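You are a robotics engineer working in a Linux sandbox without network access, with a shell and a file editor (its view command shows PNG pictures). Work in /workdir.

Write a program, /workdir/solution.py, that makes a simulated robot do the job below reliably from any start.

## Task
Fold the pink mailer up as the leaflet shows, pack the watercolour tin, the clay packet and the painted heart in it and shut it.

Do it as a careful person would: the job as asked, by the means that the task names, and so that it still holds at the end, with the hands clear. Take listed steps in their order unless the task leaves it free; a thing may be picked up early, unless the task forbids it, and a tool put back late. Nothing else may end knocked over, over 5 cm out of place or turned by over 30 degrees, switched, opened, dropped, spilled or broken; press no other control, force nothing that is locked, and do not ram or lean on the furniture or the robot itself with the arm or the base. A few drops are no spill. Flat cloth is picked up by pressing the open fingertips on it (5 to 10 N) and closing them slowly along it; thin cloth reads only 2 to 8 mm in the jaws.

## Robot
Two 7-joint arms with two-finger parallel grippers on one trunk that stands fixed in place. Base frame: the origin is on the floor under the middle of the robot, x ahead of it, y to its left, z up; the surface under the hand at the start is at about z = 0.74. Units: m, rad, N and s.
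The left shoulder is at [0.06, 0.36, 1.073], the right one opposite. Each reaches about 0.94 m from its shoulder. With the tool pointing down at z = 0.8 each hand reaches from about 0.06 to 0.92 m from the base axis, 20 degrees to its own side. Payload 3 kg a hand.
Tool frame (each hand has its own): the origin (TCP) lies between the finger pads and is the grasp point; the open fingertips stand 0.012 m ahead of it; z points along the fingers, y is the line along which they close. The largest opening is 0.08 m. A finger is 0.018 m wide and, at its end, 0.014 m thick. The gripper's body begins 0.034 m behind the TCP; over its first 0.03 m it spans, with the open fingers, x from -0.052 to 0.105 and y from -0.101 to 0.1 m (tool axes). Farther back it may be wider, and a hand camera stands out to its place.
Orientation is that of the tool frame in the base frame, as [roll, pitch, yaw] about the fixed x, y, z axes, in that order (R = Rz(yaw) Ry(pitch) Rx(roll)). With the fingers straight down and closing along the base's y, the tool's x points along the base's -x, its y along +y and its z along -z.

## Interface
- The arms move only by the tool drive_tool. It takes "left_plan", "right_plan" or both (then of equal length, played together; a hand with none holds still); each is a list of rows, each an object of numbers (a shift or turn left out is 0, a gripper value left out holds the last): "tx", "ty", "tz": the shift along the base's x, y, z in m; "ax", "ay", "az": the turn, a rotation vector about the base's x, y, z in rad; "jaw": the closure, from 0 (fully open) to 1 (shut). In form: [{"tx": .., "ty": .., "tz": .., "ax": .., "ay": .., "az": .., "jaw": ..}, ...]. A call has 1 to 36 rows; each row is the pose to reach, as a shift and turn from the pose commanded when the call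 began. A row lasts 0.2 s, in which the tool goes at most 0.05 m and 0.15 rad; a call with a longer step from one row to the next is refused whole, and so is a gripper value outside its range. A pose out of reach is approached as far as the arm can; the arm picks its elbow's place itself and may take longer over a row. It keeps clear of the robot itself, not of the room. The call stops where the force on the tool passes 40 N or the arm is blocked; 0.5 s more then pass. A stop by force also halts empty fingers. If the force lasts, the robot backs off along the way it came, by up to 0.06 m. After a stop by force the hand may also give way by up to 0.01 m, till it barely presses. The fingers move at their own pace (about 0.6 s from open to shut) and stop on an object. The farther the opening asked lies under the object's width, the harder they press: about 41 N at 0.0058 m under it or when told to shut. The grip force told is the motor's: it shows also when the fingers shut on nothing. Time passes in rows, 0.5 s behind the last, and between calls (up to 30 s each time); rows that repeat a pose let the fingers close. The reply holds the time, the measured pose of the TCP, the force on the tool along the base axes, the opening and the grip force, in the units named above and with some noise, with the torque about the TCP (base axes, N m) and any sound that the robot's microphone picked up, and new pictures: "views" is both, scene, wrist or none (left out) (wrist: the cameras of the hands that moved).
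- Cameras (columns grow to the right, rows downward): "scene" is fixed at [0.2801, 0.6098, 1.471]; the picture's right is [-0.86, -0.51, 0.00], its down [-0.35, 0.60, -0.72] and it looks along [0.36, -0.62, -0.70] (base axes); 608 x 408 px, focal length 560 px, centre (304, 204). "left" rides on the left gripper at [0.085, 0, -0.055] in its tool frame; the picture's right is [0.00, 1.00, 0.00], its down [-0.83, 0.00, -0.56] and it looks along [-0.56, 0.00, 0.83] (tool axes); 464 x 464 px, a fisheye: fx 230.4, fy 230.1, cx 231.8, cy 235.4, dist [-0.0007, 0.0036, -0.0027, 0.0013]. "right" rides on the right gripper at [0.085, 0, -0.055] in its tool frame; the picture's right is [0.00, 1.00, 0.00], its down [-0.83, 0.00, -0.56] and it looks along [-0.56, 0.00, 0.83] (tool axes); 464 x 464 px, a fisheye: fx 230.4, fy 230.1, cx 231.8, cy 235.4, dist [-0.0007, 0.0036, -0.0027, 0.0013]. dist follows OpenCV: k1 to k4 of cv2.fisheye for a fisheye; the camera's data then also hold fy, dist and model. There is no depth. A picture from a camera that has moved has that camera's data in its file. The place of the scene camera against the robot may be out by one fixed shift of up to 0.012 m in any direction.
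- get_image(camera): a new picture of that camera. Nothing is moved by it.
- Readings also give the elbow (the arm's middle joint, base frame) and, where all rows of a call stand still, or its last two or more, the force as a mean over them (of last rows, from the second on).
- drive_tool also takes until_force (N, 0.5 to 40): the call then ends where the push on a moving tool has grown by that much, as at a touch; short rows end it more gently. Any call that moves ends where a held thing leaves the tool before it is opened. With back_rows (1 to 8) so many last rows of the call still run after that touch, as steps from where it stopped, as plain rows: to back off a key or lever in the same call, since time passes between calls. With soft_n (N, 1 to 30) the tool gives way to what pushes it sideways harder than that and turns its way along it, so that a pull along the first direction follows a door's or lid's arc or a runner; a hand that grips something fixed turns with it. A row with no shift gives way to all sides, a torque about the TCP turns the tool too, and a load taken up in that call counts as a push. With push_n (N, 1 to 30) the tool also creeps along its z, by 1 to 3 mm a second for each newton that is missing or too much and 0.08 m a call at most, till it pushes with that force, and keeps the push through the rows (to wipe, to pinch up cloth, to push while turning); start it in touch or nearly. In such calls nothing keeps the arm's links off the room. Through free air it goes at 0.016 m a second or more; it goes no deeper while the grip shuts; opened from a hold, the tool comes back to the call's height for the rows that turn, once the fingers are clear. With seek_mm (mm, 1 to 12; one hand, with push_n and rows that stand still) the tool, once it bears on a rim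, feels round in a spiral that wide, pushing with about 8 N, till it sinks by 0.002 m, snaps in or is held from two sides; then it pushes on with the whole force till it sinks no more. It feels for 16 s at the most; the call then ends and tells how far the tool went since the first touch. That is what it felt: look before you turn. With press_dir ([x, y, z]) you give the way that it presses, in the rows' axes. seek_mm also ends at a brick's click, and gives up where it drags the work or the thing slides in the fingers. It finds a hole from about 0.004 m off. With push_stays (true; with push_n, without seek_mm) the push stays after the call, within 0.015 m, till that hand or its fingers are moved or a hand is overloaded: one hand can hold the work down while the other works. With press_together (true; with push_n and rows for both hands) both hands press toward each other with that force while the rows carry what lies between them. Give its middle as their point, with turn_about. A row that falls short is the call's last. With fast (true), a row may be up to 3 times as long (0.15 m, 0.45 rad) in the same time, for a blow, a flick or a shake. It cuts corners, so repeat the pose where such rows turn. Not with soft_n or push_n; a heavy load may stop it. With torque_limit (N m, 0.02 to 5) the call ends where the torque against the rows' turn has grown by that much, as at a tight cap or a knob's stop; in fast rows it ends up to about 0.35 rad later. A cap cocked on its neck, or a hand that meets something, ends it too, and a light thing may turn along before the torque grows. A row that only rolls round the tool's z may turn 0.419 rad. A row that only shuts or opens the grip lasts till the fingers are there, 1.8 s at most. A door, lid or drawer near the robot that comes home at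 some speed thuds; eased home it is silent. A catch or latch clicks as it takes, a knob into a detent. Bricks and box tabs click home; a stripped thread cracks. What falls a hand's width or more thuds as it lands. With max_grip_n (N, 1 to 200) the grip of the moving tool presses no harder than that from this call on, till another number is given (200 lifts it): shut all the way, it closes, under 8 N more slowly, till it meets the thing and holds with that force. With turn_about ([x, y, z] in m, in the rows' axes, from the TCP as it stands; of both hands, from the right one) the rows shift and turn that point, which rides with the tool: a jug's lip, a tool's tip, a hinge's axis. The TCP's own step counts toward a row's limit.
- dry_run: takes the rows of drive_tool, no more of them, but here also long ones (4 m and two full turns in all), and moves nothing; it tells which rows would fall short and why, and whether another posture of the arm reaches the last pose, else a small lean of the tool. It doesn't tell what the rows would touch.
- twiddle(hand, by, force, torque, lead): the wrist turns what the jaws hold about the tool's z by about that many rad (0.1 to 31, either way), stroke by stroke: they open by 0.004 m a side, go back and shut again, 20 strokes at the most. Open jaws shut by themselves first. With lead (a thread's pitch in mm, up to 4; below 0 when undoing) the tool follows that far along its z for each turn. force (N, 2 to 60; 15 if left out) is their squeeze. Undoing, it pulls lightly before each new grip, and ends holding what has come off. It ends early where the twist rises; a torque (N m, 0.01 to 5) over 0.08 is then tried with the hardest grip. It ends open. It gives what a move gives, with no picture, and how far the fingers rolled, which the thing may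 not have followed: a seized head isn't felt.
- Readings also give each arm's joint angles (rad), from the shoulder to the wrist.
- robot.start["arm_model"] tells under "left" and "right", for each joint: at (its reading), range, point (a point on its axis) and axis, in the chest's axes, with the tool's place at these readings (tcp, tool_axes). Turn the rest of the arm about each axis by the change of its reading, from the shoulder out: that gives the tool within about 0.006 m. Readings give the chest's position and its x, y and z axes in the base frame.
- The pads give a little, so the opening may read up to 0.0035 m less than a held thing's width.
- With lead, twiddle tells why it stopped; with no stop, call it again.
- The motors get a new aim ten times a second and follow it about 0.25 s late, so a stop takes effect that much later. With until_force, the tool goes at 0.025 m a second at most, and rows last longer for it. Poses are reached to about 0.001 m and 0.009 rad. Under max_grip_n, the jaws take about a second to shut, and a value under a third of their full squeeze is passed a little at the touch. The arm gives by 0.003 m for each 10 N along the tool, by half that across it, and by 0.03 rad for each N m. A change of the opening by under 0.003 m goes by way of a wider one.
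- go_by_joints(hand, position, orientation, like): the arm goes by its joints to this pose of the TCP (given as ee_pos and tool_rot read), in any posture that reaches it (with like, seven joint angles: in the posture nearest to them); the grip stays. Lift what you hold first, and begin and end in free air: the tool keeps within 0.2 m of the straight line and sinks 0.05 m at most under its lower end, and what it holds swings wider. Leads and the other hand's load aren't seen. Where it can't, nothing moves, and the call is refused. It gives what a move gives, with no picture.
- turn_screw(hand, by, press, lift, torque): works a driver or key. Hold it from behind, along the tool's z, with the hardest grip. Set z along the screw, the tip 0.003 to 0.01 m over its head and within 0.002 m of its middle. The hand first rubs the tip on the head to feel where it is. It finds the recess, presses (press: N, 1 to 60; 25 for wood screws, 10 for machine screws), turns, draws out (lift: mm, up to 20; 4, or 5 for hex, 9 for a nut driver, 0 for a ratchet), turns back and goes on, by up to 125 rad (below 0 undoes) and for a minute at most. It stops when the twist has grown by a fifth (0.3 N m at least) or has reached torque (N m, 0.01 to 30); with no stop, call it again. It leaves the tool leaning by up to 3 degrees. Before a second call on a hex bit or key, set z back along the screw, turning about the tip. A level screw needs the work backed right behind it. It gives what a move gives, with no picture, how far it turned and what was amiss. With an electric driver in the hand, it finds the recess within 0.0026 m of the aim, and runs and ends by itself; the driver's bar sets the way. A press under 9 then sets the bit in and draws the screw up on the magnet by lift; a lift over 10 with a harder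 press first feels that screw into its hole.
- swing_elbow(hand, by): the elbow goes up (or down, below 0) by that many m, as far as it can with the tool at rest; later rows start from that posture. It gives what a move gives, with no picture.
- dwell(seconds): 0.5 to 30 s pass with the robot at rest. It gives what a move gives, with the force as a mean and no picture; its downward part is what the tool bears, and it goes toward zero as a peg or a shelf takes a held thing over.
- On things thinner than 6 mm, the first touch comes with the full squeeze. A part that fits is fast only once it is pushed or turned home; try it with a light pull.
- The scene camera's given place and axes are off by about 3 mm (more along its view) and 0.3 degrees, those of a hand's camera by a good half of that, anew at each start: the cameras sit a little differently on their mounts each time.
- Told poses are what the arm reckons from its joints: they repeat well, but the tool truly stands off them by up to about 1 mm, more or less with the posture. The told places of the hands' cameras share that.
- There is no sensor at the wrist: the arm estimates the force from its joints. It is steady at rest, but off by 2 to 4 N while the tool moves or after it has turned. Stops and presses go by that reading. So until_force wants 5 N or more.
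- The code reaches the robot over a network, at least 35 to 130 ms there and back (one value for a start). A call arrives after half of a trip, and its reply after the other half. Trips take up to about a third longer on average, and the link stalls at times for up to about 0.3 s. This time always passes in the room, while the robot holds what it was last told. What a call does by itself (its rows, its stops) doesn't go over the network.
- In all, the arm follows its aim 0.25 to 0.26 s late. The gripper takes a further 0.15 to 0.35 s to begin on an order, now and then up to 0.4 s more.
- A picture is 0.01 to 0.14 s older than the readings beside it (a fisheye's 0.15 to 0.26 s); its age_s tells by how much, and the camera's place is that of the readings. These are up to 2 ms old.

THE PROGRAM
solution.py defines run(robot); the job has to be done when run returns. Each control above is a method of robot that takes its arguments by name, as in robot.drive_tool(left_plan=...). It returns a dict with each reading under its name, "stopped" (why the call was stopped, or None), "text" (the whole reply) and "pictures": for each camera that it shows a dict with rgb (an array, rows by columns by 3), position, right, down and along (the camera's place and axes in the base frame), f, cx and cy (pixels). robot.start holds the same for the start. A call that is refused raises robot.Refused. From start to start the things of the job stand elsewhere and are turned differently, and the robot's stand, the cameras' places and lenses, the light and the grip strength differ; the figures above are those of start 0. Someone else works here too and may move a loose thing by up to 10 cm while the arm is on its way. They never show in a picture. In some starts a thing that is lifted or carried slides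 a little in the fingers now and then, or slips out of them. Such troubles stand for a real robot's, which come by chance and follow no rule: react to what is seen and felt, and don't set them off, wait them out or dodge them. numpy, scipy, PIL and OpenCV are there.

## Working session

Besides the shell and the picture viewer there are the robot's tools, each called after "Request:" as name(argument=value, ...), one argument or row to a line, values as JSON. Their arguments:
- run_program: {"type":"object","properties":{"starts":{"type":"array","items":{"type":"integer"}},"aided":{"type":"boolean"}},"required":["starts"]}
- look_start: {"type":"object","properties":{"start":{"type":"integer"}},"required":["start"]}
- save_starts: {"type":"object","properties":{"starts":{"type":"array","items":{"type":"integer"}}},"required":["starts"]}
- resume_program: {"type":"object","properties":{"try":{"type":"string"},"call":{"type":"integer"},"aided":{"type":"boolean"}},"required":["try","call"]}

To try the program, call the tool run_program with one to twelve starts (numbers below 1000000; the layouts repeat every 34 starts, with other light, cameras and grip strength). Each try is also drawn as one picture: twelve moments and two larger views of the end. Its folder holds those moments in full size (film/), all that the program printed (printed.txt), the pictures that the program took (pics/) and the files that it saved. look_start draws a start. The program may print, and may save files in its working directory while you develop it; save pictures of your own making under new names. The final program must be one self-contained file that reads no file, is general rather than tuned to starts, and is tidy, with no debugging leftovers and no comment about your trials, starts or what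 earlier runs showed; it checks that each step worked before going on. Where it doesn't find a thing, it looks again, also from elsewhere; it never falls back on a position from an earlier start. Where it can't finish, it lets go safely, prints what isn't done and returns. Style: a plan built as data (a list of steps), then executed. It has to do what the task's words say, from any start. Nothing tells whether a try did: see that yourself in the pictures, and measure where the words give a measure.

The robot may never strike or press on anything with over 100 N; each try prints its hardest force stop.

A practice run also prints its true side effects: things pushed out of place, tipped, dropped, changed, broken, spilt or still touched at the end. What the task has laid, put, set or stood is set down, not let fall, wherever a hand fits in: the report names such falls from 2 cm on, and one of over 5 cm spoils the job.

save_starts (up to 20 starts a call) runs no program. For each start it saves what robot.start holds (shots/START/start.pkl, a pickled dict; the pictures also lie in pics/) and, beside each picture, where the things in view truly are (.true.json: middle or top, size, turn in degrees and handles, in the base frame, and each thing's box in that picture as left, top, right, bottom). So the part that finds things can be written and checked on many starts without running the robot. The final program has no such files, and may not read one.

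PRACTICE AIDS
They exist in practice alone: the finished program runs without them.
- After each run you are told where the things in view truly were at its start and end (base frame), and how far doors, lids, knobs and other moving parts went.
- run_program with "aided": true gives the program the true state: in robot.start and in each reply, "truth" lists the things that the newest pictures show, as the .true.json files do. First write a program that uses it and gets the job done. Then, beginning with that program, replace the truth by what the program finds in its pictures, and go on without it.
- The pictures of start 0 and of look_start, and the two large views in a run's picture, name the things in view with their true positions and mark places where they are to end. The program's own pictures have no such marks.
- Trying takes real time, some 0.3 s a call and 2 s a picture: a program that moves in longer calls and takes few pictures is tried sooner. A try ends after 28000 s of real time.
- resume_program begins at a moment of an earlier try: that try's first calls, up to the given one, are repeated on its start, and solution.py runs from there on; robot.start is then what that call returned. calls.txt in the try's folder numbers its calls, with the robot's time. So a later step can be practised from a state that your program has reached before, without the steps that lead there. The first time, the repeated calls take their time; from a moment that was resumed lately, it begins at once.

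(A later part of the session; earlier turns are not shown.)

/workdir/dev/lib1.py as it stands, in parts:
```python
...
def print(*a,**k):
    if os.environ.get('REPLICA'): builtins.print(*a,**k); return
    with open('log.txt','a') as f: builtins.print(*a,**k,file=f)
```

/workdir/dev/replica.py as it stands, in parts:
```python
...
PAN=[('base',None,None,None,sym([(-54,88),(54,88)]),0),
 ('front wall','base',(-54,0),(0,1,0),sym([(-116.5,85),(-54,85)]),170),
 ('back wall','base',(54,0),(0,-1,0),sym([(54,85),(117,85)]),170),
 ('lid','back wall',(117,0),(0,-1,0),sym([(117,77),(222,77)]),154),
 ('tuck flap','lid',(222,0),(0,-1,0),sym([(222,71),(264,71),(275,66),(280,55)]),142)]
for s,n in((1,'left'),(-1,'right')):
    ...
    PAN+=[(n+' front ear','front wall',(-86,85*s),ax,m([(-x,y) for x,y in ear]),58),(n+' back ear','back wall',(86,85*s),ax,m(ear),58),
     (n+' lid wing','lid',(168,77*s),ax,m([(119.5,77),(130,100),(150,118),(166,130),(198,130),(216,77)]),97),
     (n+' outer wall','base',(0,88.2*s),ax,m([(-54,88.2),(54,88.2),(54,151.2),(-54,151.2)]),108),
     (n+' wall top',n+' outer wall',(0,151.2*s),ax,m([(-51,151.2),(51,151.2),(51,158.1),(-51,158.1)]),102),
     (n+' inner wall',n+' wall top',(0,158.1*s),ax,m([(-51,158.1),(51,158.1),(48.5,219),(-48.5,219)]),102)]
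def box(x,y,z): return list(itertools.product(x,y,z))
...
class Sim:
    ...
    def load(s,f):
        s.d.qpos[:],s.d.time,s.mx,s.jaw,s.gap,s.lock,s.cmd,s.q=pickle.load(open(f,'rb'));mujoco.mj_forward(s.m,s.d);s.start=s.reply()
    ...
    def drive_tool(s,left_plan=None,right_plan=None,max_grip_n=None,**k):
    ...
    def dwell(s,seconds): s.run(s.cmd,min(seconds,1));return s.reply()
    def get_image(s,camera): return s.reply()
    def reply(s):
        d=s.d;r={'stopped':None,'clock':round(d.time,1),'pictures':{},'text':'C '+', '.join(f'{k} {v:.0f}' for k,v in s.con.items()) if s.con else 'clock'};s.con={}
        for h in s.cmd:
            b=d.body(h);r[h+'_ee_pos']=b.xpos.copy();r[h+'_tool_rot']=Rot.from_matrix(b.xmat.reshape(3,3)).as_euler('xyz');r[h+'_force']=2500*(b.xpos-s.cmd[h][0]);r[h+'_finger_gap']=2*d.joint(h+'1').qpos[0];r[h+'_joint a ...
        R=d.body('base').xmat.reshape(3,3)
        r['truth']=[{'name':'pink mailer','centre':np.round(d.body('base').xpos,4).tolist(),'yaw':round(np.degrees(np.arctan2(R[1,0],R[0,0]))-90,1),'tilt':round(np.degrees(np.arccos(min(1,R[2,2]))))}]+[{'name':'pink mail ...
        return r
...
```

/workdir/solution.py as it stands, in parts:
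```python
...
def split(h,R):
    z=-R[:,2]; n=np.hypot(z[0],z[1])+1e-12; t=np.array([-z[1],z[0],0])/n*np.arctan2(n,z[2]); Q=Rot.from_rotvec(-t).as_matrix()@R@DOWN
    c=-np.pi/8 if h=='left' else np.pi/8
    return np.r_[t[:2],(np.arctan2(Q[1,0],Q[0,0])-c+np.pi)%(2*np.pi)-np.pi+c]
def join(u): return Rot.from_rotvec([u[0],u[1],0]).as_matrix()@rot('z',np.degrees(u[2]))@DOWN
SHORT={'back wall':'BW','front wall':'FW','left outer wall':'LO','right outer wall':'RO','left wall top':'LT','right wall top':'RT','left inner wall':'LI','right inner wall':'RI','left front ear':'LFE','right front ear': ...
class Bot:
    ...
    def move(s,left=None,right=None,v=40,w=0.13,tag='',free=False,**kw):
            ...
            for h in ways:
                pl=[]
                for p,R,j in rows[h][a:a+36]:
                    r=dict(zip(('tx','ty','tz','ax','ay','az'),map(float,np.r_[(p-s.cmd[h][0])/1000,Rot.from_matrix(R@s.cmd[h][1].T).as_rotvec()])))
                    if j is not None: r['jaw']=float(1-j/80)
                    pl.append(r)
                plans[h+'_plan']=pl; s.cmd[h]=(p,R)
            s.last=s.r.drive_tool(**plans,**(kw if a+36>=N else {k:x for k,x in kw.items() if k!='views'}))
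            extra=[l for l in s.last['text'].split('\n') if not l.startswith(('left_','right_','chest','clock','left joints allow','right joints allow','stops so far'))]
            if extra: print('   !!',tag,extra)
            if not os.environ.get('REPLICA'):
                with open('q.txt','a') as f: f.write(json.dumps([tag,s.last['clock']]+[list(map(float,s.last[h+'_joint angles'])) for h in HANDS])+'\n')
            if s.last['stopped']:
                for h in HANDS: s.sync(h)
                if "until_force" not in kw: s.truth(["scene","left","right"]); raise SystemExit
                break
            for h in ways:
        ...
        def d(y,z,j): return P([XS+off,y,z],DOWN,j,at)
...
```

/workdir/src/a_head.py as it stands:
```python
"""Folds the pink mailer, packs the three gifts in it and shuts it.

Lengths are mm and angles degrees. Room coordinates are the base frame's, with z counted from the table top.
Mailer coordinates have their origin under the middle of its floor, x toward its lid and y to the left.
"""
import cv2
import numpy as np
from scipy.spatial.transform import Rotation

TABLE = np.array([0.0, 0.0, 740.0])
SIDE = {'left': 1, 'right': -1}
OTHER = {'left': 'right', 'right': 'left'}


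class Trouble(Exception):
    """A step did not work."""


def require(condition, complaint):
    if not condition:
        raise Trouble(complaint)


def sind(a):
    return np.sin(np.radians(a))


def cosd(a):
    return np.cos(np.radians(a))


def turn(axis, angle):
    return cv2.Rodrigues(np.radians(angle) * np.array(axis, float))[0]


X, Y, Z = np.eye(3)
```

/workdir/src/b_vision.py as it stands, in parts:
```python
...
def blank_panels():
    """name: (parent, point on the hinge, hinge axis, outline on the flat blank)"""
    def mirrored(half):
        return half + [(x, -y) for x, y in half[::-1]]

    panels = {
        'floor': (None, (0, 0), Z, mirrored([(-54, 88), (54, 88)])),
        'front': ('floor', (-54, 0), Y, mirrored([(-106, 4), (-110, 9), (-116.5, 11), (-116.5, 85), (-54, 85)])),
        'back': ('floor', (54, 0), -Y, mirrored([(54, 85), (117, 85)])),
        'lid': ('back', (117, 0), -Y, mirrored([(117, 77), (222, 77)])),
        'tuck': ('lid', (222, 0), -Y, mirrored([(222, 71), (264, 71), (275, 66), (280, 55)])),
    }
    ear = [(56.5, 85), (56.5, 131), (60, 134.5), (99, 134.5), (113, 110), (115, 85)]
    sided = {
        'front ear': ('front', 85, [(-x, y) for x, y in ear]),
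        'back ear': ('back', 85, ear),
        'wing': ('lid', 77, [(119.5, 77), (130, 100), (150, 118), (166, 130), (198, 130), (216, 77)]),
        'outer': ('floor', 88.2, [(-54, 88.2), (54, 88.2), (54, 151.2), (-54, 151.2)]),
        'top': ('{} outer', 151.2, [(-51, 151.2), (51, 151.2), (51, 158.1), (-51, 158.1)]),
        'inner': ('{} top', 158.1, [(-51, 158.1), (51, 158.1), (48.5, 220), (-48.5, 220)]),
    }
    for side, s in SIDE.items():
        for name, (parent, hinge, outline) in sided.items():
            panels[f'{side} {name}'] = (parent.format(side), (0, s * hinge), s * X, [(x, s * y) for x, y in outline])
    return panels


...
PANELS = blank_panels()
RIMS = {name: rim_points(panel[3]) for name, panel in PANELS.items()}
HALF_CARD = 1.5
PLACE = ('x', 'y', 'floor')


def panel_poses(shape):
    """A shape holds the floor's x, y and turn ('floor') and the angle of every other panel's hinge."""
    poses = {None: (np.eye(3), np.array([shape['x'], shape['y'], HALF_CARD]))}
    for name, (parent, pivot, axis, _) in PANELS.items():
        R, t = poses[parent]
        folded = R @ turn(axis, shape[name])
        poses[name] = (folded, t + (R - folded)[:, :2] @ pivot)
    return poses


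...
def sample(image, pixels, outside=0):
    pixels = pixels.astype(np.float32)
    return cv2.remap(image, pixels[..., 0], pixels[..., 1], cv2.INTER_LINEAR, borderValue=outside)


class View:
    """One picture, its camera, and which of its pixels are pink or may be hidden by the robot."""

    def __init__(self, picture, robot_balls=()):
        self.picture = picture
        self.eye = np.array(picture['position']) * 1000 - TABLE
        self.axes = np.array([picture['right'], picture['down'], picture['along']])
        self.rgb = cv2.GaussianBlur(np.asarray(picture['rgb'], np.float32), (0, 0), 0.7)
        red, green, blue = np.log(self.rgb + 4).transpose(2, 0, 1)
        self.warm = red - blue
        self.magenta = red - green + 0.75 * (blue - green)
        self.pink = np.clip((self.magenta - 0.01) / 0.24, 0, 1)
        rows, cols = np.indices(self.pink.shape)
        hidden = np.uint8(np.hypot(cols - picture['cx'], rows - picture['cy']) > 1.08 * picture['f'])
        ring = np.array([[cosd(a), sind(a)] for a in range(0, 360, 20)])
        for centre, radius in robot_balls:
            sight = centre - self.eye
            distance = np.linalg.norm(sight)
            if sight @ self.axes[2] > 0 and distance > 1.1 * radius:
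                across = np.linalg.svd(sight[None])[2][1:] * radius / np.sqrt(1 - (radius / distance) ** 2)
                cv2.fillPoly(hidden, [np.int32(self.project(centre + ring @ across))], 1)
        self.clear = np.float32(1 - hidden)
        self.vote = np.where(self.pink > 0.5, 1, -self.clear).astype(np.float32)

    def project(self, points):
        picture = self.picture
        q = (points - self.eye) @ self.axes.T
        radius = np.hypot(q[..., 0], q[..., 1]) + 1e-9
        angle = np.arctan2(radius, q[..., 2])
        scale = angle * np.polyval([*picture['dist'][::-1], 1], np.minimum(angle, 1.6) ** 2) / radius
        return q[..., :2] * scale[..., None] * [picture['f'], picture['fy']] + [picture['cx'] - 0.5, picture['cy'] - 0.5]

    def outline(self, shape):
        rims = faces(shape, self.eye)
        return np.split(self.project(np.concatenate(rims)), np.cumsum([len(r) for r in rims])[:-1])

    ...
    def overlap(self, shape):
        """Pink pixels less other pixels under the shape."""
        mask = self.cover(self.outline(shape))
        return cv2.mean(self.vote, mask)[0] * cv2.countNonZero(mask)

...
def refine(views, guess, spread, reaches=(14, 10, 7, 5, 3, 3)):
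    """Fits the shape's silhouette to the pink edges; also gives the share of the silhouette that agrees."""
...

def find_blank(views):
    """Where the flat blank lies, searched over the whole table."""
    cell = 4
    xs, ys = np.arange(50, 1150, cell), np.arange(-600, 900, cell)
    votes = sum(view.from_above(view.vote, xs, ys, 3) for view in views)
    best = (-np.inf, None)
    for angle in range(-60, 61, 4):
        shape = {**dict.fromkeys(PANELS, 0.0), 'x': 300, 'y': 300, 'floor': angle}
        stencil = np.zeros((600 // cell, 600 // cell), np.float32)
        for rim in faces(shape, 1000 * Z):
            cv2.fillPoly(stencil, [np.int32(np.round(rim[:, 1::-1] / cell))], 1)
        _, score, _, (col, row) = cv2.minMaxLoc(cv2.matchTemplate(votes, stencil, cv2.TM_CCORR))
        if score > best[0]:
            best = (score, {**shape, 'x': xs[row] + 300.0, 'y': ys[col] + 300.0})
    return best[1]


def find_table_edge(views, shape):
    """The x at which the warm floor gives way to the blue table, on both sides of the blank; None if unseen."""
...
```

View /workdir/pics/z.png

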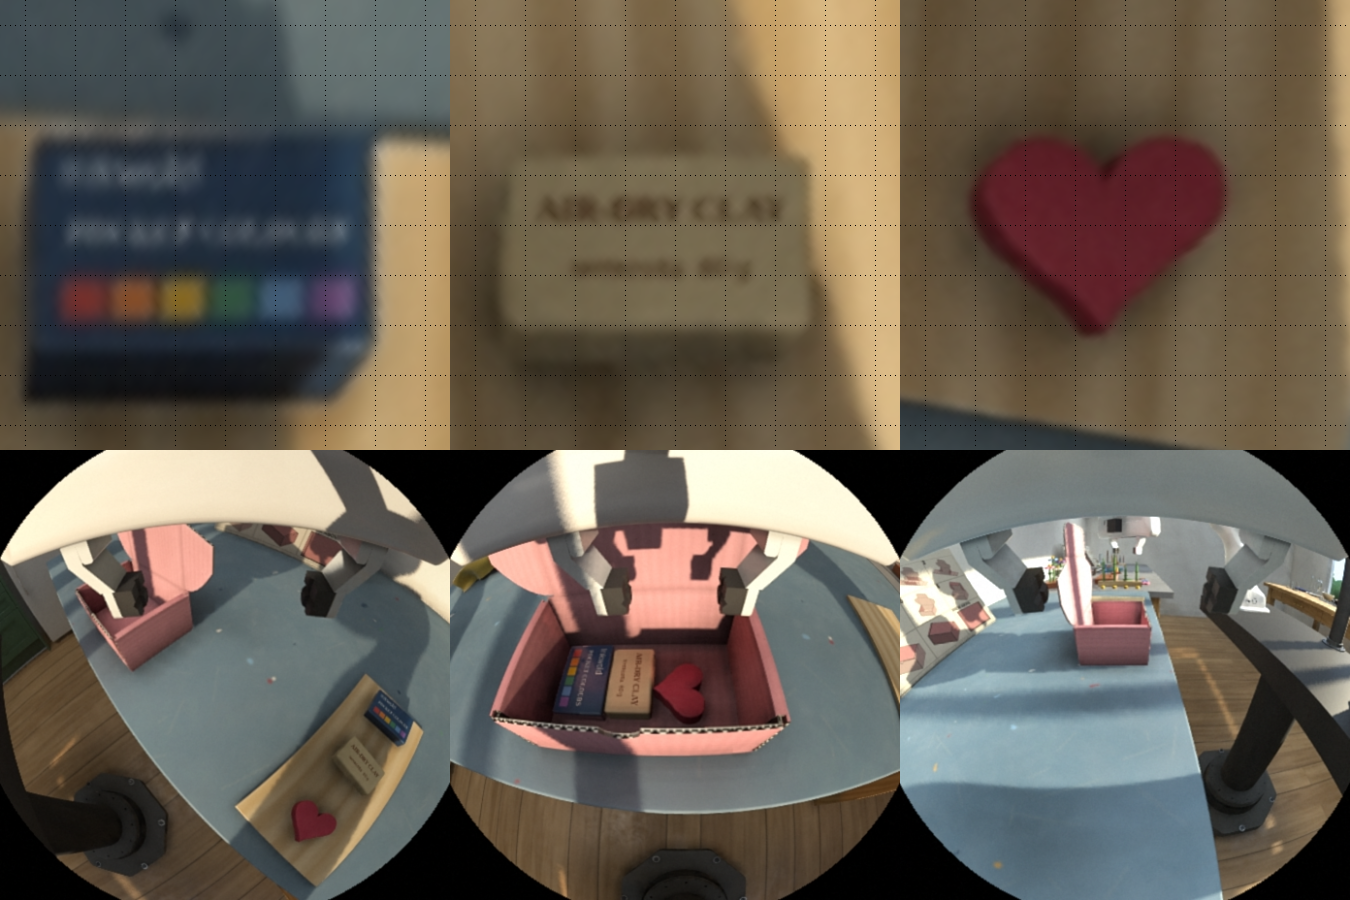

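```bash
cd /workdir/src; python - <<'E'
s=open('b_vision.py').read()
s=s.replace('''PLACE = ('x', 'y', 'floor')
''','''MOUNT_SPREAD = {(side, i): spread for side in SIDE for i, spread in enumerate([2, 2, 3, 0.2, 0.2, 0.2])}
FLAT = dict.fromkeys(['x', 'y', 'tipped', *PANELS, *MOUNT_SPREAD], 0.0)
''')
s=s.replace('''    """A shape holds the floor's x, y and turn ('floor') and the angle of every other panel's hinge."""
    poses = {None: (np.eye(3), np.array([shape['x'], shape['y'], HALF_CARD]))}
''','''    """A shape holds the floor's x, y, turn ('floor') and backward tip, every hinge's angle and the cameras' misalignment."""
    poses = {None: (np.eye(3), np.array([shape['x'], shape['y'], HALF_CARD]))}
''')
s=s.replace('''        poses[name] = (folded, t + (R - folded)[:, :2] @ pivot)
''','''        if parent is None:
            R, folded, pivot = folded, folded @ turn(Y, shape['tipped']), (54, 0)
        poses[name] = (folded, t + (R - folded)[:, :2] @ pivot)
''')
s=s.replace('''    def __init__(self, picture, robot_balls=()):
        self.picture = picture
        self.eye = np.array(picture['position']) * 1000 - TABLE
        self.axes = np.array([picture['right'], picture['down'], picture['along']])
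''','''    def __init__(self, side, picture, shape, robot_balls=()):
        self.side, self.picture = side, picture
        self.align(shape)
''')
s=s.replace('''        red, green, blue = np.log(self.rgb + 4).transpose(2, 0, 1)
''','''        self.tone = np.log(self.rgb + 4)
        red, green, blue = self.tone.transpose(2, 0, 1)
''')
s=s.replace('''        ring = np''','''        hidden |= self.rgb.min(2) > 200
        ring = np''')
s=s.replace('''    def project(self''','''    def align(self, shape):
        offset = np.array([shape[self.side, i] for i in range(6)])
        told = np.array([self.picture[axis] for axis in ('right', 'down', 'along')])
        self.eye = np.array(self.picture['position']) * 1000 - TABLE + offset[:3] @ told
        self.axes = turn(offset[3:], 1) @ told

    def project(self''')
s=s.replace('''    def outline(self, shape):
''','''    def outline(self, shape):
        self.align(shape)
''')
s=s.replace("def find_blank(views):","def find_blank(views, flat):").replace("{**dict.fromkeys(PANELS, 0.0), 'x': 300","{**flat, 'x': 300")
s=s.replace('''def find_blank(''','''def search(views, guess, spread):
    """Tries each uncertain value in turn over a wide range and keeps what covers the pink best."""
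    def merit(shape):
        return sum(v.overlap(shape) for v in views) - 25 * sum(abs(shape[k] - guess[k]) / s for k, s in spread.items())

    shape = dict(guess)
    for steps in ([-6, -4.5, -3, -2, -1, 0, 1, 2, 3, 4.5, 6], [-2, -1, -0.5, 0, 0.5, 1, 2]):
        for key, size in spread.items():
            values = shape[key] + size * np.array(steps)
            if key not in ('x', 'y', 'floor'):
                values = np.unique(np.clip(values, 0, 100))
            shape = max(({**shape, key: value} for value in values), key=merit)
    return shape


def hinge_by_edges(view, shape, name):
    """The angle at which a panel's rim best follows the picture's edges: for pink card in front of pink card."""
    edges = cv2.GaussianBlur(np.hypot(*np.gradient(view.tone[..., 1])), (0, 0), 2)

    def strength(angle):
        R, t = panel_poses({**shape, name: angle})[name]
        return np.sqrt(sample(edges, view.project(RIMS[name] @ R.T + t)[None])).mean()

    return max(range(0, 111, 3), key=strength)


def find_blank(''')
s+='''# ---------------------------------------------------------------- the gifts

def bar(up, left, height, width):
    return [(up + a * height / 2, left + b * width / 2) for a, b in ((1, 1), (1, -1), (-1, -1), (-1, 1))]


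PAINTS = [(150, 55, 55), (160, 95, 50), (165, 135, 45), (60, 105, 75), (75, 110, 150), (115, 80, 135)]
HALF_HEART = [(-20, 0), (-8, 13), (0, 21), (7, 24.5), (15, 22), (19.5, 16), (19.5, 8), (13, 0)]
GIFT_HEIGHT, BOARD_HEIGHT = 16, 6
GIFT_LOOKS = {  # size of the patch that is matched, its ground colour, and the marks on it
    'tin': ((38, 64), (35, 55, 85), [(bar(1, 0, 4, 56), (90, 105, 125)), (bar(13, 15, 5, 28), (90, 105, 125))]
            + [(bar(-12, 25 - 10 * i, 8.5, 8.5), paint) for i, paint in enumerate(PAINTS)]),
    'clay': ((30, 58), (150, 138, 100), [(bar(6.5, 0, 5, 49), (115, 88, 58)), (bar(-5, 0, 3.5, 36), (128, 106, 74))]),
    'heart': ((48, 56), (130, 105, 80), [(HALF_HEART + [(u, -v) for u, v in HALF_HEART[::-1]], (130, 40, 50))]),
}


def gift_features(name, tone, cell):
    """What the gift is known by, with shadows taken out as far as may be."""
    red, green, blue = tone.transpose(2, 0, 1)
    if name == 'heart':
        return np.float32(red - green + 0.75 * (blue - green))[..., None]
    detail = np.clip(green - cv2.morphologyEx(green, cv2.MORPH_CLOSE, np.ones((int(9 / cell),) * 2)), -0.6, 0)
    return np.float32(np.dstack([red - green, blue - green, detail * (1 if name == 'clay' else 0.3)]))


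def match_gift(view, name, centre, top, reach, angles, cell):
    """The best match of the gift's top face near centre: score, x, y, turn."""
    size, ground, marks = GIFT_LOOKS[name]
    drawn = np.full((size[0] * 4, size[1] * 4, 3), ground, np.float32)
    for outline, colour in marks:
        cv2.fillPoly(drawn, [np.int32((np.array(outline) * 4 + np.array(size) * 2)[:, ::-1])], colour)
    drawn = cv2.resize(cv2.GaussianBlur(drawn, (0, 0), 4), None, fx=0.25 / cell, fy=0.25 / cell, interpolation=cv2.INTER_AREA)
    pattern = gift_features(name, np.log(drawn + 4), cell)
    pattern -= pattern.mean((0, 1))
    us, vs = [(np.arange(n + 2 * int(reach / cell)) - int(reach / cell) - (n - 1) / 2) * cell for n in pattern.shape[:2]]
    grid = np.stack(np.meshgrid(us, vs, [top], indexing='ij'), -1)[:, :, 0]
    best = (-1, *centre, 0)
    for angle in angles:
        R = turn(Z, angle)
        seen = gift_features(name, sample(view.tone, view.project(grid @ R.T + [*centre, 0])), cell)
        likeness = cv2.matchTemplate(seen, pattern, cv2.TM_CCOEFF_NORMED)
        contrast = np.maximum(cv2.matchTemplate(seen, pattern, cv2.TM_CCORR) / np.sum(pattern ** 2), 1e-3)
        _, score, _, (col, row) = cv2.minMaxLoc(likeness * np.minimum(1, np.minimum(2 * contrast, 2 / contrast)))
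        if score > best[0]:
            best = (score, *(centre + R[:2, :2] @ (np.array([row, col]) - int(reach / cell)) * cell), angle)
    return best


def find_gift(view, name, centre, top, reach):
    _, x, y, angle = match_gift(view, name, np.array(centre), top, reach, range(-180, 180, 10), 2)
    return match_gift(view, name, np.array([x, y]), top, 6, np.arange(-9, 10, 1.5) + angle, 0.5)


'''
open('b_vision.py','w').write(s)
E
cat > /workdir/dev/g3.py <<'E'
import pickle,json,time,glob
for f in('a_head','b_vision'): exec(open(f'/workdir/src/{f}.py').read())
for s in range(34):
    st=pickle.load(open(f'/workdir/shots/{s}/start.pkl','rb')); T={t['name']:t for c in('left','right','scene') for t in json.load(open(f'/workdir/shots/{s}/pics/000_{c}.true.json'))['things']}
    v=View('right',st['pictures']['right'],FLAT); o=f'{s:2d}';t0=time.time(); m=np.array(T['pink mailer']['centre'][:2])*1000
    for n,N in(('tin','watercolour tin'),('clay','clay packet'),('heart','painted heart')):
        if N not in T: continue
        c=np.array(T[N]['centre'])*1000; q,x,y,a=find_gift(v,n,m+[30,-370],22,220)
        o+=f" | d{np.linalg.norm(v.eye-c+TABLE):.0f} {q:.2f} {x-c[0]:4.0f} {y-c[1]:4.0f} {(a-T[N]['yaw'])%180-90:4.0f}"
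    print(o,round(time.time()-t0,1))
E
python /workdir/dev/g3.py
```

```text
 0 | d419 0.89   -2    3   -0 | d377 0.80   -2    2    0 | d351 0.99   -1    2    0 2.9
 1 | d376 0.92   -0   -2   -0 | d342 0.10   11   -1    0 | d328 0.99    1   -2    0 2.6
 2 | d319 0.96   -0    1    0 | d300 0.27   12    3    2 | d305 0.98    2    2   -1 3.0
 3 | d290 0.96    0    0   -0 | d288 0.89    0    1    0 | d311 0.90    7   -0    2 2.9
 4 | d409 0.90    1    1   -2 | d375 0.70 -137 -256  -84 | d358 0.98    0   -1   -0 2.7
 5 | d465 0.86    3    0   -0 | d416 0.62  -13    4    0 | d380 0.98    1   -1    0 3.0
 6 | d413 0.92    2    2    0 | d380 0.12   14    1   -1 | d365 0.98    4    2   -0 2.6
 7 | d467 0.78   -4   -2   -0 | d411 0.13  136  200  -54 | d366 0.97   -4   -3   -0 2.6
 8 | d430 0.91   -1   -1   -0 | d395 0.79   -1   -1    0 | d376 0.98   -0   -3   -0 2.6
 9 | d393 0.87    0    0   -1 | d348 0.10  203   94  -80 | d319 0.97   -2   -2    2 2.7
10 | d414 0.87    4   -0   -0 | d364 0.16 -152   35    3 | d329 0.97    1    0   -0 2.5
11 | d433 0.87    1   -0   -0 | d386 0.16 -160   18   -4 | d354 0.98    1    1   -1 2.5
12 | d414 0.91    1    1   -0 | d382 0.73 -136 -250  -87 | d367 0.98    1   -0    1 2.5
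13 | d507 0.83   -2    0   -0 | d456 0.23 -239 -233   10 | d416 0.97   -4   -2    0 2.4
14 | d384 0.93   -3   -1   -0 | d365 0.35   11   -2    2 | d367 0.97    1   -1   -1 2.5
15 | d324 0.94    0    1   -0 | d320 0.43   15   -5    0 | d338 0.96    4    0    0 2.5
16 | d379 0.94   -1   -2   -0 | d363 0.71  170 -262  -86 | d366 0.95    1   -4   -1 2.9
17 | d380 0.90    0   -0   -0 | d340 0.57    3  -29  -88 | d319 0.98    2   -1    0 2.5
18 | d335 0.95    1   -1   -1 | d312 0.89    1   -1   -0 | d311 0.98    4   -2    0 2.7
19 | d432 0.86   -3   -2   -2 | d387 0.09    9   -3    1 | d357 0.98   -2   -3   -1 2.7
20 | d360 0.95   -1   -0    0 | d342 0.89   -2    0    0 | d344 0.97   -0   -1   -2 2.4
21 | d322 0.96    0    2    0 | d297 0.88   -2    2    0 | d295 0.96    0   -1   -0 2.7
22 | d420 0.92   -0    0    0 | d386 0.87   -2    0   -1 | d370 0.99    0   -1    1 2.6
23 | d366 0.91    0   -2   -1 | d332 0.11   11  -10    1 | d316 0.99    2   -3    0 2.3
24 | d480 0.84    3   -2    0 | d434 0.71 -135 -222   88 | d401 0.98    2   -1   -2 2.5
25 | d411 0.89   -0    2    0 | d359 0.08   11    4   -0 | d320 0.98   -1    1   -1 2.5
26 | d328 0.95   -3    0   -0 | d292 0.87   -3    0    0 | d279 0.99   -1    0   -0 2.5
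27 | d312 0.96   -1   -4    1 | d292 0.74 -118 -250   87 | d297 0.97    2   -4    0 2.4
28 | d460 0.90   -1    1    1 | d420 0.78   -2    1    0 | d394 0.98   -2   -0   -0 2.8
29 | d373 0.88    4    2    0 | d325 0.06   14   -1   -1 | d294 0.98    2    2    1 2.3
30 | d408 0.88   -1    1    0 | d352 0.57 -282    3  -32 | d310 0.97   -1    1    0 2.4
31 | d425 0.91   -1    3   -0 | d398 0.81   -2    3    0 | d388 0.97   -0    1   -0 2.3
32 | d439 0.86   -1    1   -0 | d396 0.49 -297   31  -62 | d368 0.98   -1    1   -1 2.6
33 | d482 0.83   -1    2   -0 | d431 0.09   11    1   -2 | d393 0.97   -1    2   -0 2.3
```

```bash
cd /workdir/src; python - <<'E'
s=open('b_vision.py').read()
s=s.replace("np.ones((int(9 / cell),) * 2)","np.ones((int(9 / cell) | 1,) * 2)")
s=s.replace('''    best = (-1, *centre, 0)
''','''    matches = []
''').replace('''        if score > best[0]:
            best = (score, *(centre + R[:2, :2] @ (np.array([row, col]) - int(reach / cell)) * cell), angle)
    return best
''','''        matches.append((score, *(centre + R[:2, :2] @ (np.array([row, col]) - int(reach / cell)) * cell), angle))
    return sorted(matches, reverse=True)
''').replace("The best match of the gift's top face near centre: score, x, y, turn.","Matches of the gift's top face near centre, one for each turn, best first: score, x, y, turn.")
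s=s.replace('''    _, x, y, angle = match_gift(view, name, np.array(centre), top, reach, range(-180, 180, 10), 2)
    return match_gift(view, name, np.array([x, y]), top, 6, np.arange(-9, 10, 1.5) + angle, 0.5)
''','''    rough = match_gift(view, name, centre, top, reach, range(-180, 180, 8), 1.5)[:5]
    return max(match_gift(view, name, (x, y), top, 4, np.arange(-6, 7, 1.5) + a, 0.5)[0] for _, x, y, a in rough)
''')
s=s.replace('''        seen = gift_features(name, sample(view.tone, view.project(grid @ R.T + [*centre, 0])), cell)
        likeness = cv2.matchTemplate(seen, pattern, cv2.TM_CCOEFF_NORMED)
''','''        tone = sample(view.tone, view.project(grid @ R.T + [*centre, 0]))
        seen = gift_features(name, tone, cell)
        likeness = cv2.matchTemplate(seen, pattern, cv2.TM_CCOEFF_NORMED)
        if name == 'clay':
            beige = np.float32(tone[..., 1] - tone[..., 2] > 0.12)
            likeness *= cv2.matchTemplate(beige, np.ones(pattern.shape[:2], np.float32), cv2.TM_CCORR) / pattern[..., 0].size
''')
open('b_vision.py','w').write(s)
E
python /workdir/dev/g3.py | cut -d'|' -f3 | paste - - - -
```

```text
 d377 0.81   -2    3   -0 	 d342 0.84   -1   -1    0 	 d300 0.88   -1    1    0 	 d288 0.90    0    0   -0 
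 d375 0.81   -0    1    0 	 d416 0.73  -26    4   -0 	 d380 0.82    2    3    0 	 d411 0.67  -11  -44  -90 
 d395 0.82   -1    0    0 	 d348 0.63   -2   -0   -0 	 d364 0.69    3   -0   -1 	 d386 0.58    1   -0   -0 
 d382 0.80    0    1    1 	 d456 0.61   -3    1    0 	 d365 0.70    6  -41  -86 	 d320 0.73   30   -0    1 
 d363 0.80   -2   -1    0 	 d340 0.76    0   -1    0 	 d312 0.90    1   -1    0 	 d387 0.70   -3   -3    0 
 d342 0.90   -2    1    0 	 d297 0.88   -2    2    0 	 d386 0.90   -1    0    0 	 d332 0.87   -1   -2    0 
 d434 0.36  -26  -18    3 	 d359 0.82   -1    3    0 	 d292 0.87   -3    1   -1 	 d292 0.87   -2   -3    1 
 d420 0.81   -2    1    0 	 d325 0.70    2    3    0 	 d352 0.73   -1    2    0 	 d398 0.82   -2    3   -0 
 d396 0.59   -2    1   -0 	 d431 0.58   -1    2    0 		
```

```bash
cd /workdir/src; cat > c_arms.py <<'E'
# ---------------------------------------------------------------- moving

DOWN = np.diag([-1.0, 1.0, -1.0])
TIP = np.array([0, 0, 12.0])
FLANK = 8.7 * X  # from a fingertip's middle to its side toward the camera
FINGER = 14.0  # a fingertip's thickness
OPEN = 80.0
STIFFNESS = 2.6  # N for each mm that a pressing hand is held back


def attitude(yaw=0, lean=0, toward=0):
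    """Fingers down and, at yaw 0, the camera on the robot's side; then the wrist leans toward an azimuth."""
    return turn([-sind(toward), cosd(toward), 0], lean) @ turn(Z, yaw) @ DOWN


def camera_out(s, lean):
    """Jaws along x, the wrist leaning to its own side, the camera on that side too."""
    return attitude(-90 * s, lean, 90 * s)


def camera_in(s, lean):
    return attitude(90 * s, lean, 90 * s)


def pose(point, R, opening=None, at=TIP):
    """The hand's pose that puts its point `at` on `point`."""
    return np.array(point, float) - R @ at, R, opening


def both(way):
    return {side: way(s) for side, s in SIDE.items()}


def lean_and_yaw(side, R):
    """Splits an attitude so that steps between two attitudes turn the wrist the way it can go."""
    up = -R[:, 2]
    slant = np.hypot(up[0], up[1]) + 1e-12
    lean = np.array([-up[1], up[0], 0]) / slant * np.degrees(np.arctan2(slant, up[2]))
    spin = turn(lean, -1) @ R @ DOWN
    middle = -22 * SIDE[side]
    return lean + Z * ((np.degrees(np.arctan2(spin[1, 0], spin[0, 0])) - middle + 180) % 360 - 180 + middle)


class Arms:
    """Drives both hands through poses given in a frame that lies on the table."""

    def __init__(self, robot):
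        self.robot = robot
        self.reply = robot.dwell(seconds=0.5)
        self.origin, self.axes = np.zeros(3), np.eye(3)
        self.aim = {side: self.measured(side) for side in SIDE}
        self.clicks = 0

    def measured(self, side):
        return (np.array(self.reply[f'{side}_ee_pos']) * 1000 - TABLE,
                Rotation.from_euler('xyz', self.reply[f'{side}_tool_rot']).as_matrix())

    def local(self, point):
        return self.axes.T @ (point - self.origin)

    def tip(self, side):
        place, R = self.measured(side)
        return self.local(place + R @ TIP)

    def force(self, side):
        return self.axes.T @ self.reply[f'{side}_force']

    def gap(self, side):
        return self.reply[f'{side}_finger_gap'] * 1000

    def shifted(self, side, shift=(0, 0, 0), opening=None):
        place, R = self.aim[side]
        return self.local(place) + shift, self.axes.T @ R, opening

    def wait(self, seconds):
        self.reply = self.robot.dwell(seconds=seconds)

    def rows_along(self, ways, pace):
        """Cuts the ways into rows of at most `pace` mm; both hands pass their nth poses together."""
        rows = {side: [] for side in ways}
        last = {side: (self.aim[side][0], lean_and_yaw(side, self.aim[side][1])) for side in ways}
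        for k in range(max(map(len, ways.values()))):
            goals = {}
            for side, way in ways.items():
                place, R, opening = way[min(k, len(way) - 1)]
                goals[side] = (self.origin + self.axes @ place, lean_and_yaw(side, self.axes @ R), opening)
            count = 1 + int(max(max(np.linalg.norm(goal[0] - last[side][0]) / pace,
                                    np.linalg.norm(goal[1] - last[side][1]) / 7.5) for side, goal in goals.items()))
            for side, goal in goals.items():
                for place, angles in zip(*(np.linspace(a, b, count + 1)[1:] for a, b in zip(last[side], goal))):
                    rows[side].append((place, turn(angles * [1, 1, 0], 1) @ attitude(angles[2]), goal[2]))
                last[side] = goal[:2]
        return rows

    def as_plan(self, side, rows):
        start, start_R = self.aim[side]
        plan = []
        for place, R, opening in rows:
            change = [*(place - start) / 1000, *Rotation.from_matrix(R @ start_R.T).as_rotvec()]
            plan.append(dict(zip(('tx', 'ty', 'tz', 'ax', 'ay', 'az'), map(float, change))))
            if opening is not None:
                plan[-1]['jaw'] = float(np.clip(1 - opening / OPEN, 0, 1))
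        return plan

    def move(self, left=None, right=None, pace=45, free=False, **options):
        """Takes a pose or a list of poses for each hand that moves; `free` says that they end in free air."""
        ways = {side: way if isinstance(way, list) else [way] for side, way in zip(SIDE, (left, right)) if way}
        rows = self.rows_along(ways, pace)
        for first in range(0, max(map(len, rows.values())), 36):
            parts = {side: rows[side][first:first + 36] for side in ways}
            self.reply = self.robot.drive_tool(
                **{f'{side}_plan': self.as_plan(side, part) for side, part in parts.items()}, **options)
            self.clicks += self.reply['text'].count('click')
            self.aim.update({side: part[-1][:2] for side, part in parts.items()})
            if self.reply['stopped'] or 'out of reach' in self.reply['text']:
                self.aim = {side: self.measured(side) for side in SIDE}
                raise Trouble(self.reply['stopped'] or 'a pose was out of reach')
        if free:
            self.aim.update({side: self.measured(side) for side in ways})

    def go(self, side, way, **options):
        self.move(**{side: way}, **options)

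    def balls(self):
        """Spheres that roughly fill the hands and forearms."""
        for side in SIDE:
            place, R = self.measured(side)
            parts = [((0, s * (self.gap(side) / 2 + y), z), r)
                     for s in (1, -1) for y, z, r in ((7, 4, 15), (12, -14, 16), (15, -30, 18))]
            parts += [((0, y, z), 27) for y in range(-84, 85, 12) for z in (-54, -90)]
            parts += [((92, 0, -65), 27), ((55, 0, -82), 20), ((-40, 0, -62), 28)]
            yield from ((place + R @ centre, radius) for centre, radius in parts)
            wrist, elbow = place - 220 * R[:, 2], np.array(self.reply[f'{side}_elbow']) * 1000 - TABLE
            yield place - 140 * R[:, 2], 58
            yield from ((centre, 85) for centre in np.linspace(wrist, elbow, 7))

    def views(self, shape, sides=tuple(SIDE)):
        self.wait(0.5)
        return [View(side, self.robot.get_image(camera=side)['pictures'][side], shape, self.balls()) for side in sides]


class Job:
    """What is known of the work so far."""

    def __init__(self, robot):
        self.arms = Arms(robot)
        self.shape = dict(FLAT)
        self.table_edge = None
        self.gifts = {}

    def believe(self, shape):
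        self.shape = shape
        self.arms.origin, self.arms.axes = np.array([shape['x'], shape['y'], 0]), turn(Z, shape['floor'])

    def stand_back(self, height=190, yaw=90):
        self.arms.move(**both(lambda s: pose([-20, s * 230, height], attitude(-yaw * s, 20, 90 * s), OPEN)), free=True)

    def fit(self, views, expected):
        """Finds the mailer in the views, given the angles that are expected to have changed."""
        guess = {**self.shape, **expected}
        changed = {**dict.fromkeys(expected, 12), 'x': 8, 'y': 8, 'floor': 4}
        spread = {**dict.fromkeys(['back', 'front', 'lid', 'tuck', 'left wing', 'right wing'], 3), **changed}
        shape, agreement = refine(views, search(views, guess, changed), spread)
        if agreement < 0.7:
            for _ in range(2):
                guess = search(views, guess, {'x': 22, 'y': 22, 'floor': 7})
            shape, agreement = max((shape, agreement), refine(views, search(views, guess, changed), spread), key=lambda f: f[1])
        if agreement > 0.5:
            self.believe(shape)
        return agreement

    def look(self, expected=None):
        """Takes both hands to the sides and finds the mailer, from other places if need be."""
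        for height, yaw in ((190, 90), (260, 45), (300, 110)):
            self.stand_back(height, yaw)
            if self.fit(self.arms.views(self.shape), expected or {}) > 0.5:
                return
        raise Trouble('the mailer is not to be seen as it should be')

    def let_go(self):
        """Opens both hands and draws them out along their fingers and up."""
        arms = self.arms
        for side in SIDE:
            opening = min(OPEN, arms.gap(side) + 14)
            back = -arms.shifted(side)[1][:, 2]
            rise = Z * max(0, 170 - arms.tip(side)[2] - 70 * back[2])
            try:
                arms.go(side, [arms.shifted(side, shift, opening) for shift in [0 * Z] * 4 + [10 * back, 70 * back, 70 * back + rise]],
                        pace=15, free=True, max_grip_n=200)
            except Trouble as trouble:
                print(f'The {side} hand could not draw back all the way: {trouble}')


E
cat > d_steps.py <<'E'
# ---------------------------------------------------------------- getting ready

PLACE_SPREAD = {'x': 20, 'y': 20, 'floor': 10}


def survey(job):
    """Finds the blank, the table's edge and the gifts, and how the cameras sit on the hands."""
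    arms = job.arms
    arms.move(**{side: arms.shifted(side, Z * max(0, 300 - arms.tip(side)[2])) for side in SIDE}, free=True)
    views = arms.views(FLAT)
    shape, agreement = refine(views, find_blank(views, FLAT), PLACE_SPREAD)
    if agreement < 0.6:
        arms.move(**{side: arms.shifted(side, [-40, 60 * s, 40]) for side, s in SIDE.items()}, free=True)
        raise Trouble('the blank is not in view')
    job.believe(shape)
    views = []
    for height, yaw in ((250, 10), (150, 140), (190, 70)):
        job.stand_back(height, yaw)
        views += arms.views(shape)
    shape, agreement = refine(views, shape, {**PLACE_SPREAD, **MOUNT_SPREAD})
    require(agreement > 0.75, 'the views of the blank disagree')
    job.believe(shape)
    job.table_edge = find_table_edge(views, shape)
    require(job.table_edge is not None, "the table's edge is not in view")
    for name in ('tin', 'heart'):
        score, x, y, _ = find_gift(views[1], name, (shape['x'] + 30, shape['y'] - 370), BOARD_HEIGHT + GIFT_HEIGHT, 220)
        job.gifts[name] = np.array([x, y]) if score > 0.7 else seek_gift(job, name)[0]
    job.gifts['clay'] = (job.gifts['tin'] + job.gifts['heart']) / 2


def work_place(job):
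    """Where the front wall overhangs the table's edge and the right hand has room beside the gifts."""
    y = max(place[1] for place in job.gifts.values()) + 380
    run_up = 1.6 * abs(job.shape['floor']) + 0.1 * abs(y - job.shape['y'])
    return np.array([np.clip(min(520, job.shape['x'] - run_up), job.table_edge + 68, job.table_edge + 96), y, 0])


def slide_to_edge(job):
    """A fingertip in the nook behind each side flap slides the blank along the table."""
    arms = job.arms

    def nook(s, clear, z):
        return np.array([54 + clear, s * (150 + clear), z])

    def finger(point, R=DOWN):
        return pose(point, R, 0, TIP + FLANK)

    for _ in range(3):
        before = arms.origin
        arms.move(**both(lambda s: finger(nook(s, 10, 70))), free=True)
        require(job.fit(arms.views(job.shape), {}) > 0.5, 'the blank is no longer under the hands')
        if np.linalg.norm(arms.origin - before) < 5:
            break
    arms.move(**both(lambda s: [finger(nook(s, 9, z)) for z in (30, 10, 4)]), free=True)
    arms.move(**both(lambda s: finger(nook(s, 9, -1.5))), pace=0.7)
    level = {s: arms.tip(side)[2] + 0.7 for side, s in SIDE.items()}
    goal, square = arms.local(work_place(job)), arms.axes.T
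    arms.move(**both(lambda s: [finger(nook(s, 9, level[s]))] * 2 + [finger(nook(s, 0, level[s])),
                                finger(goal + square @ nook(s, 0, level[s]), square @ DOWN)]), pace=5)
    arms.move(**{side: [arms.shifted(side, [6, 6 * s, z]) for z in (3, 80)] for side, s in SIDE.items()}, free=True)
    job.look()
    require(55 < job.shape['x'] - job.table_edge < 104 and abs(job.shape['floor']) < 6
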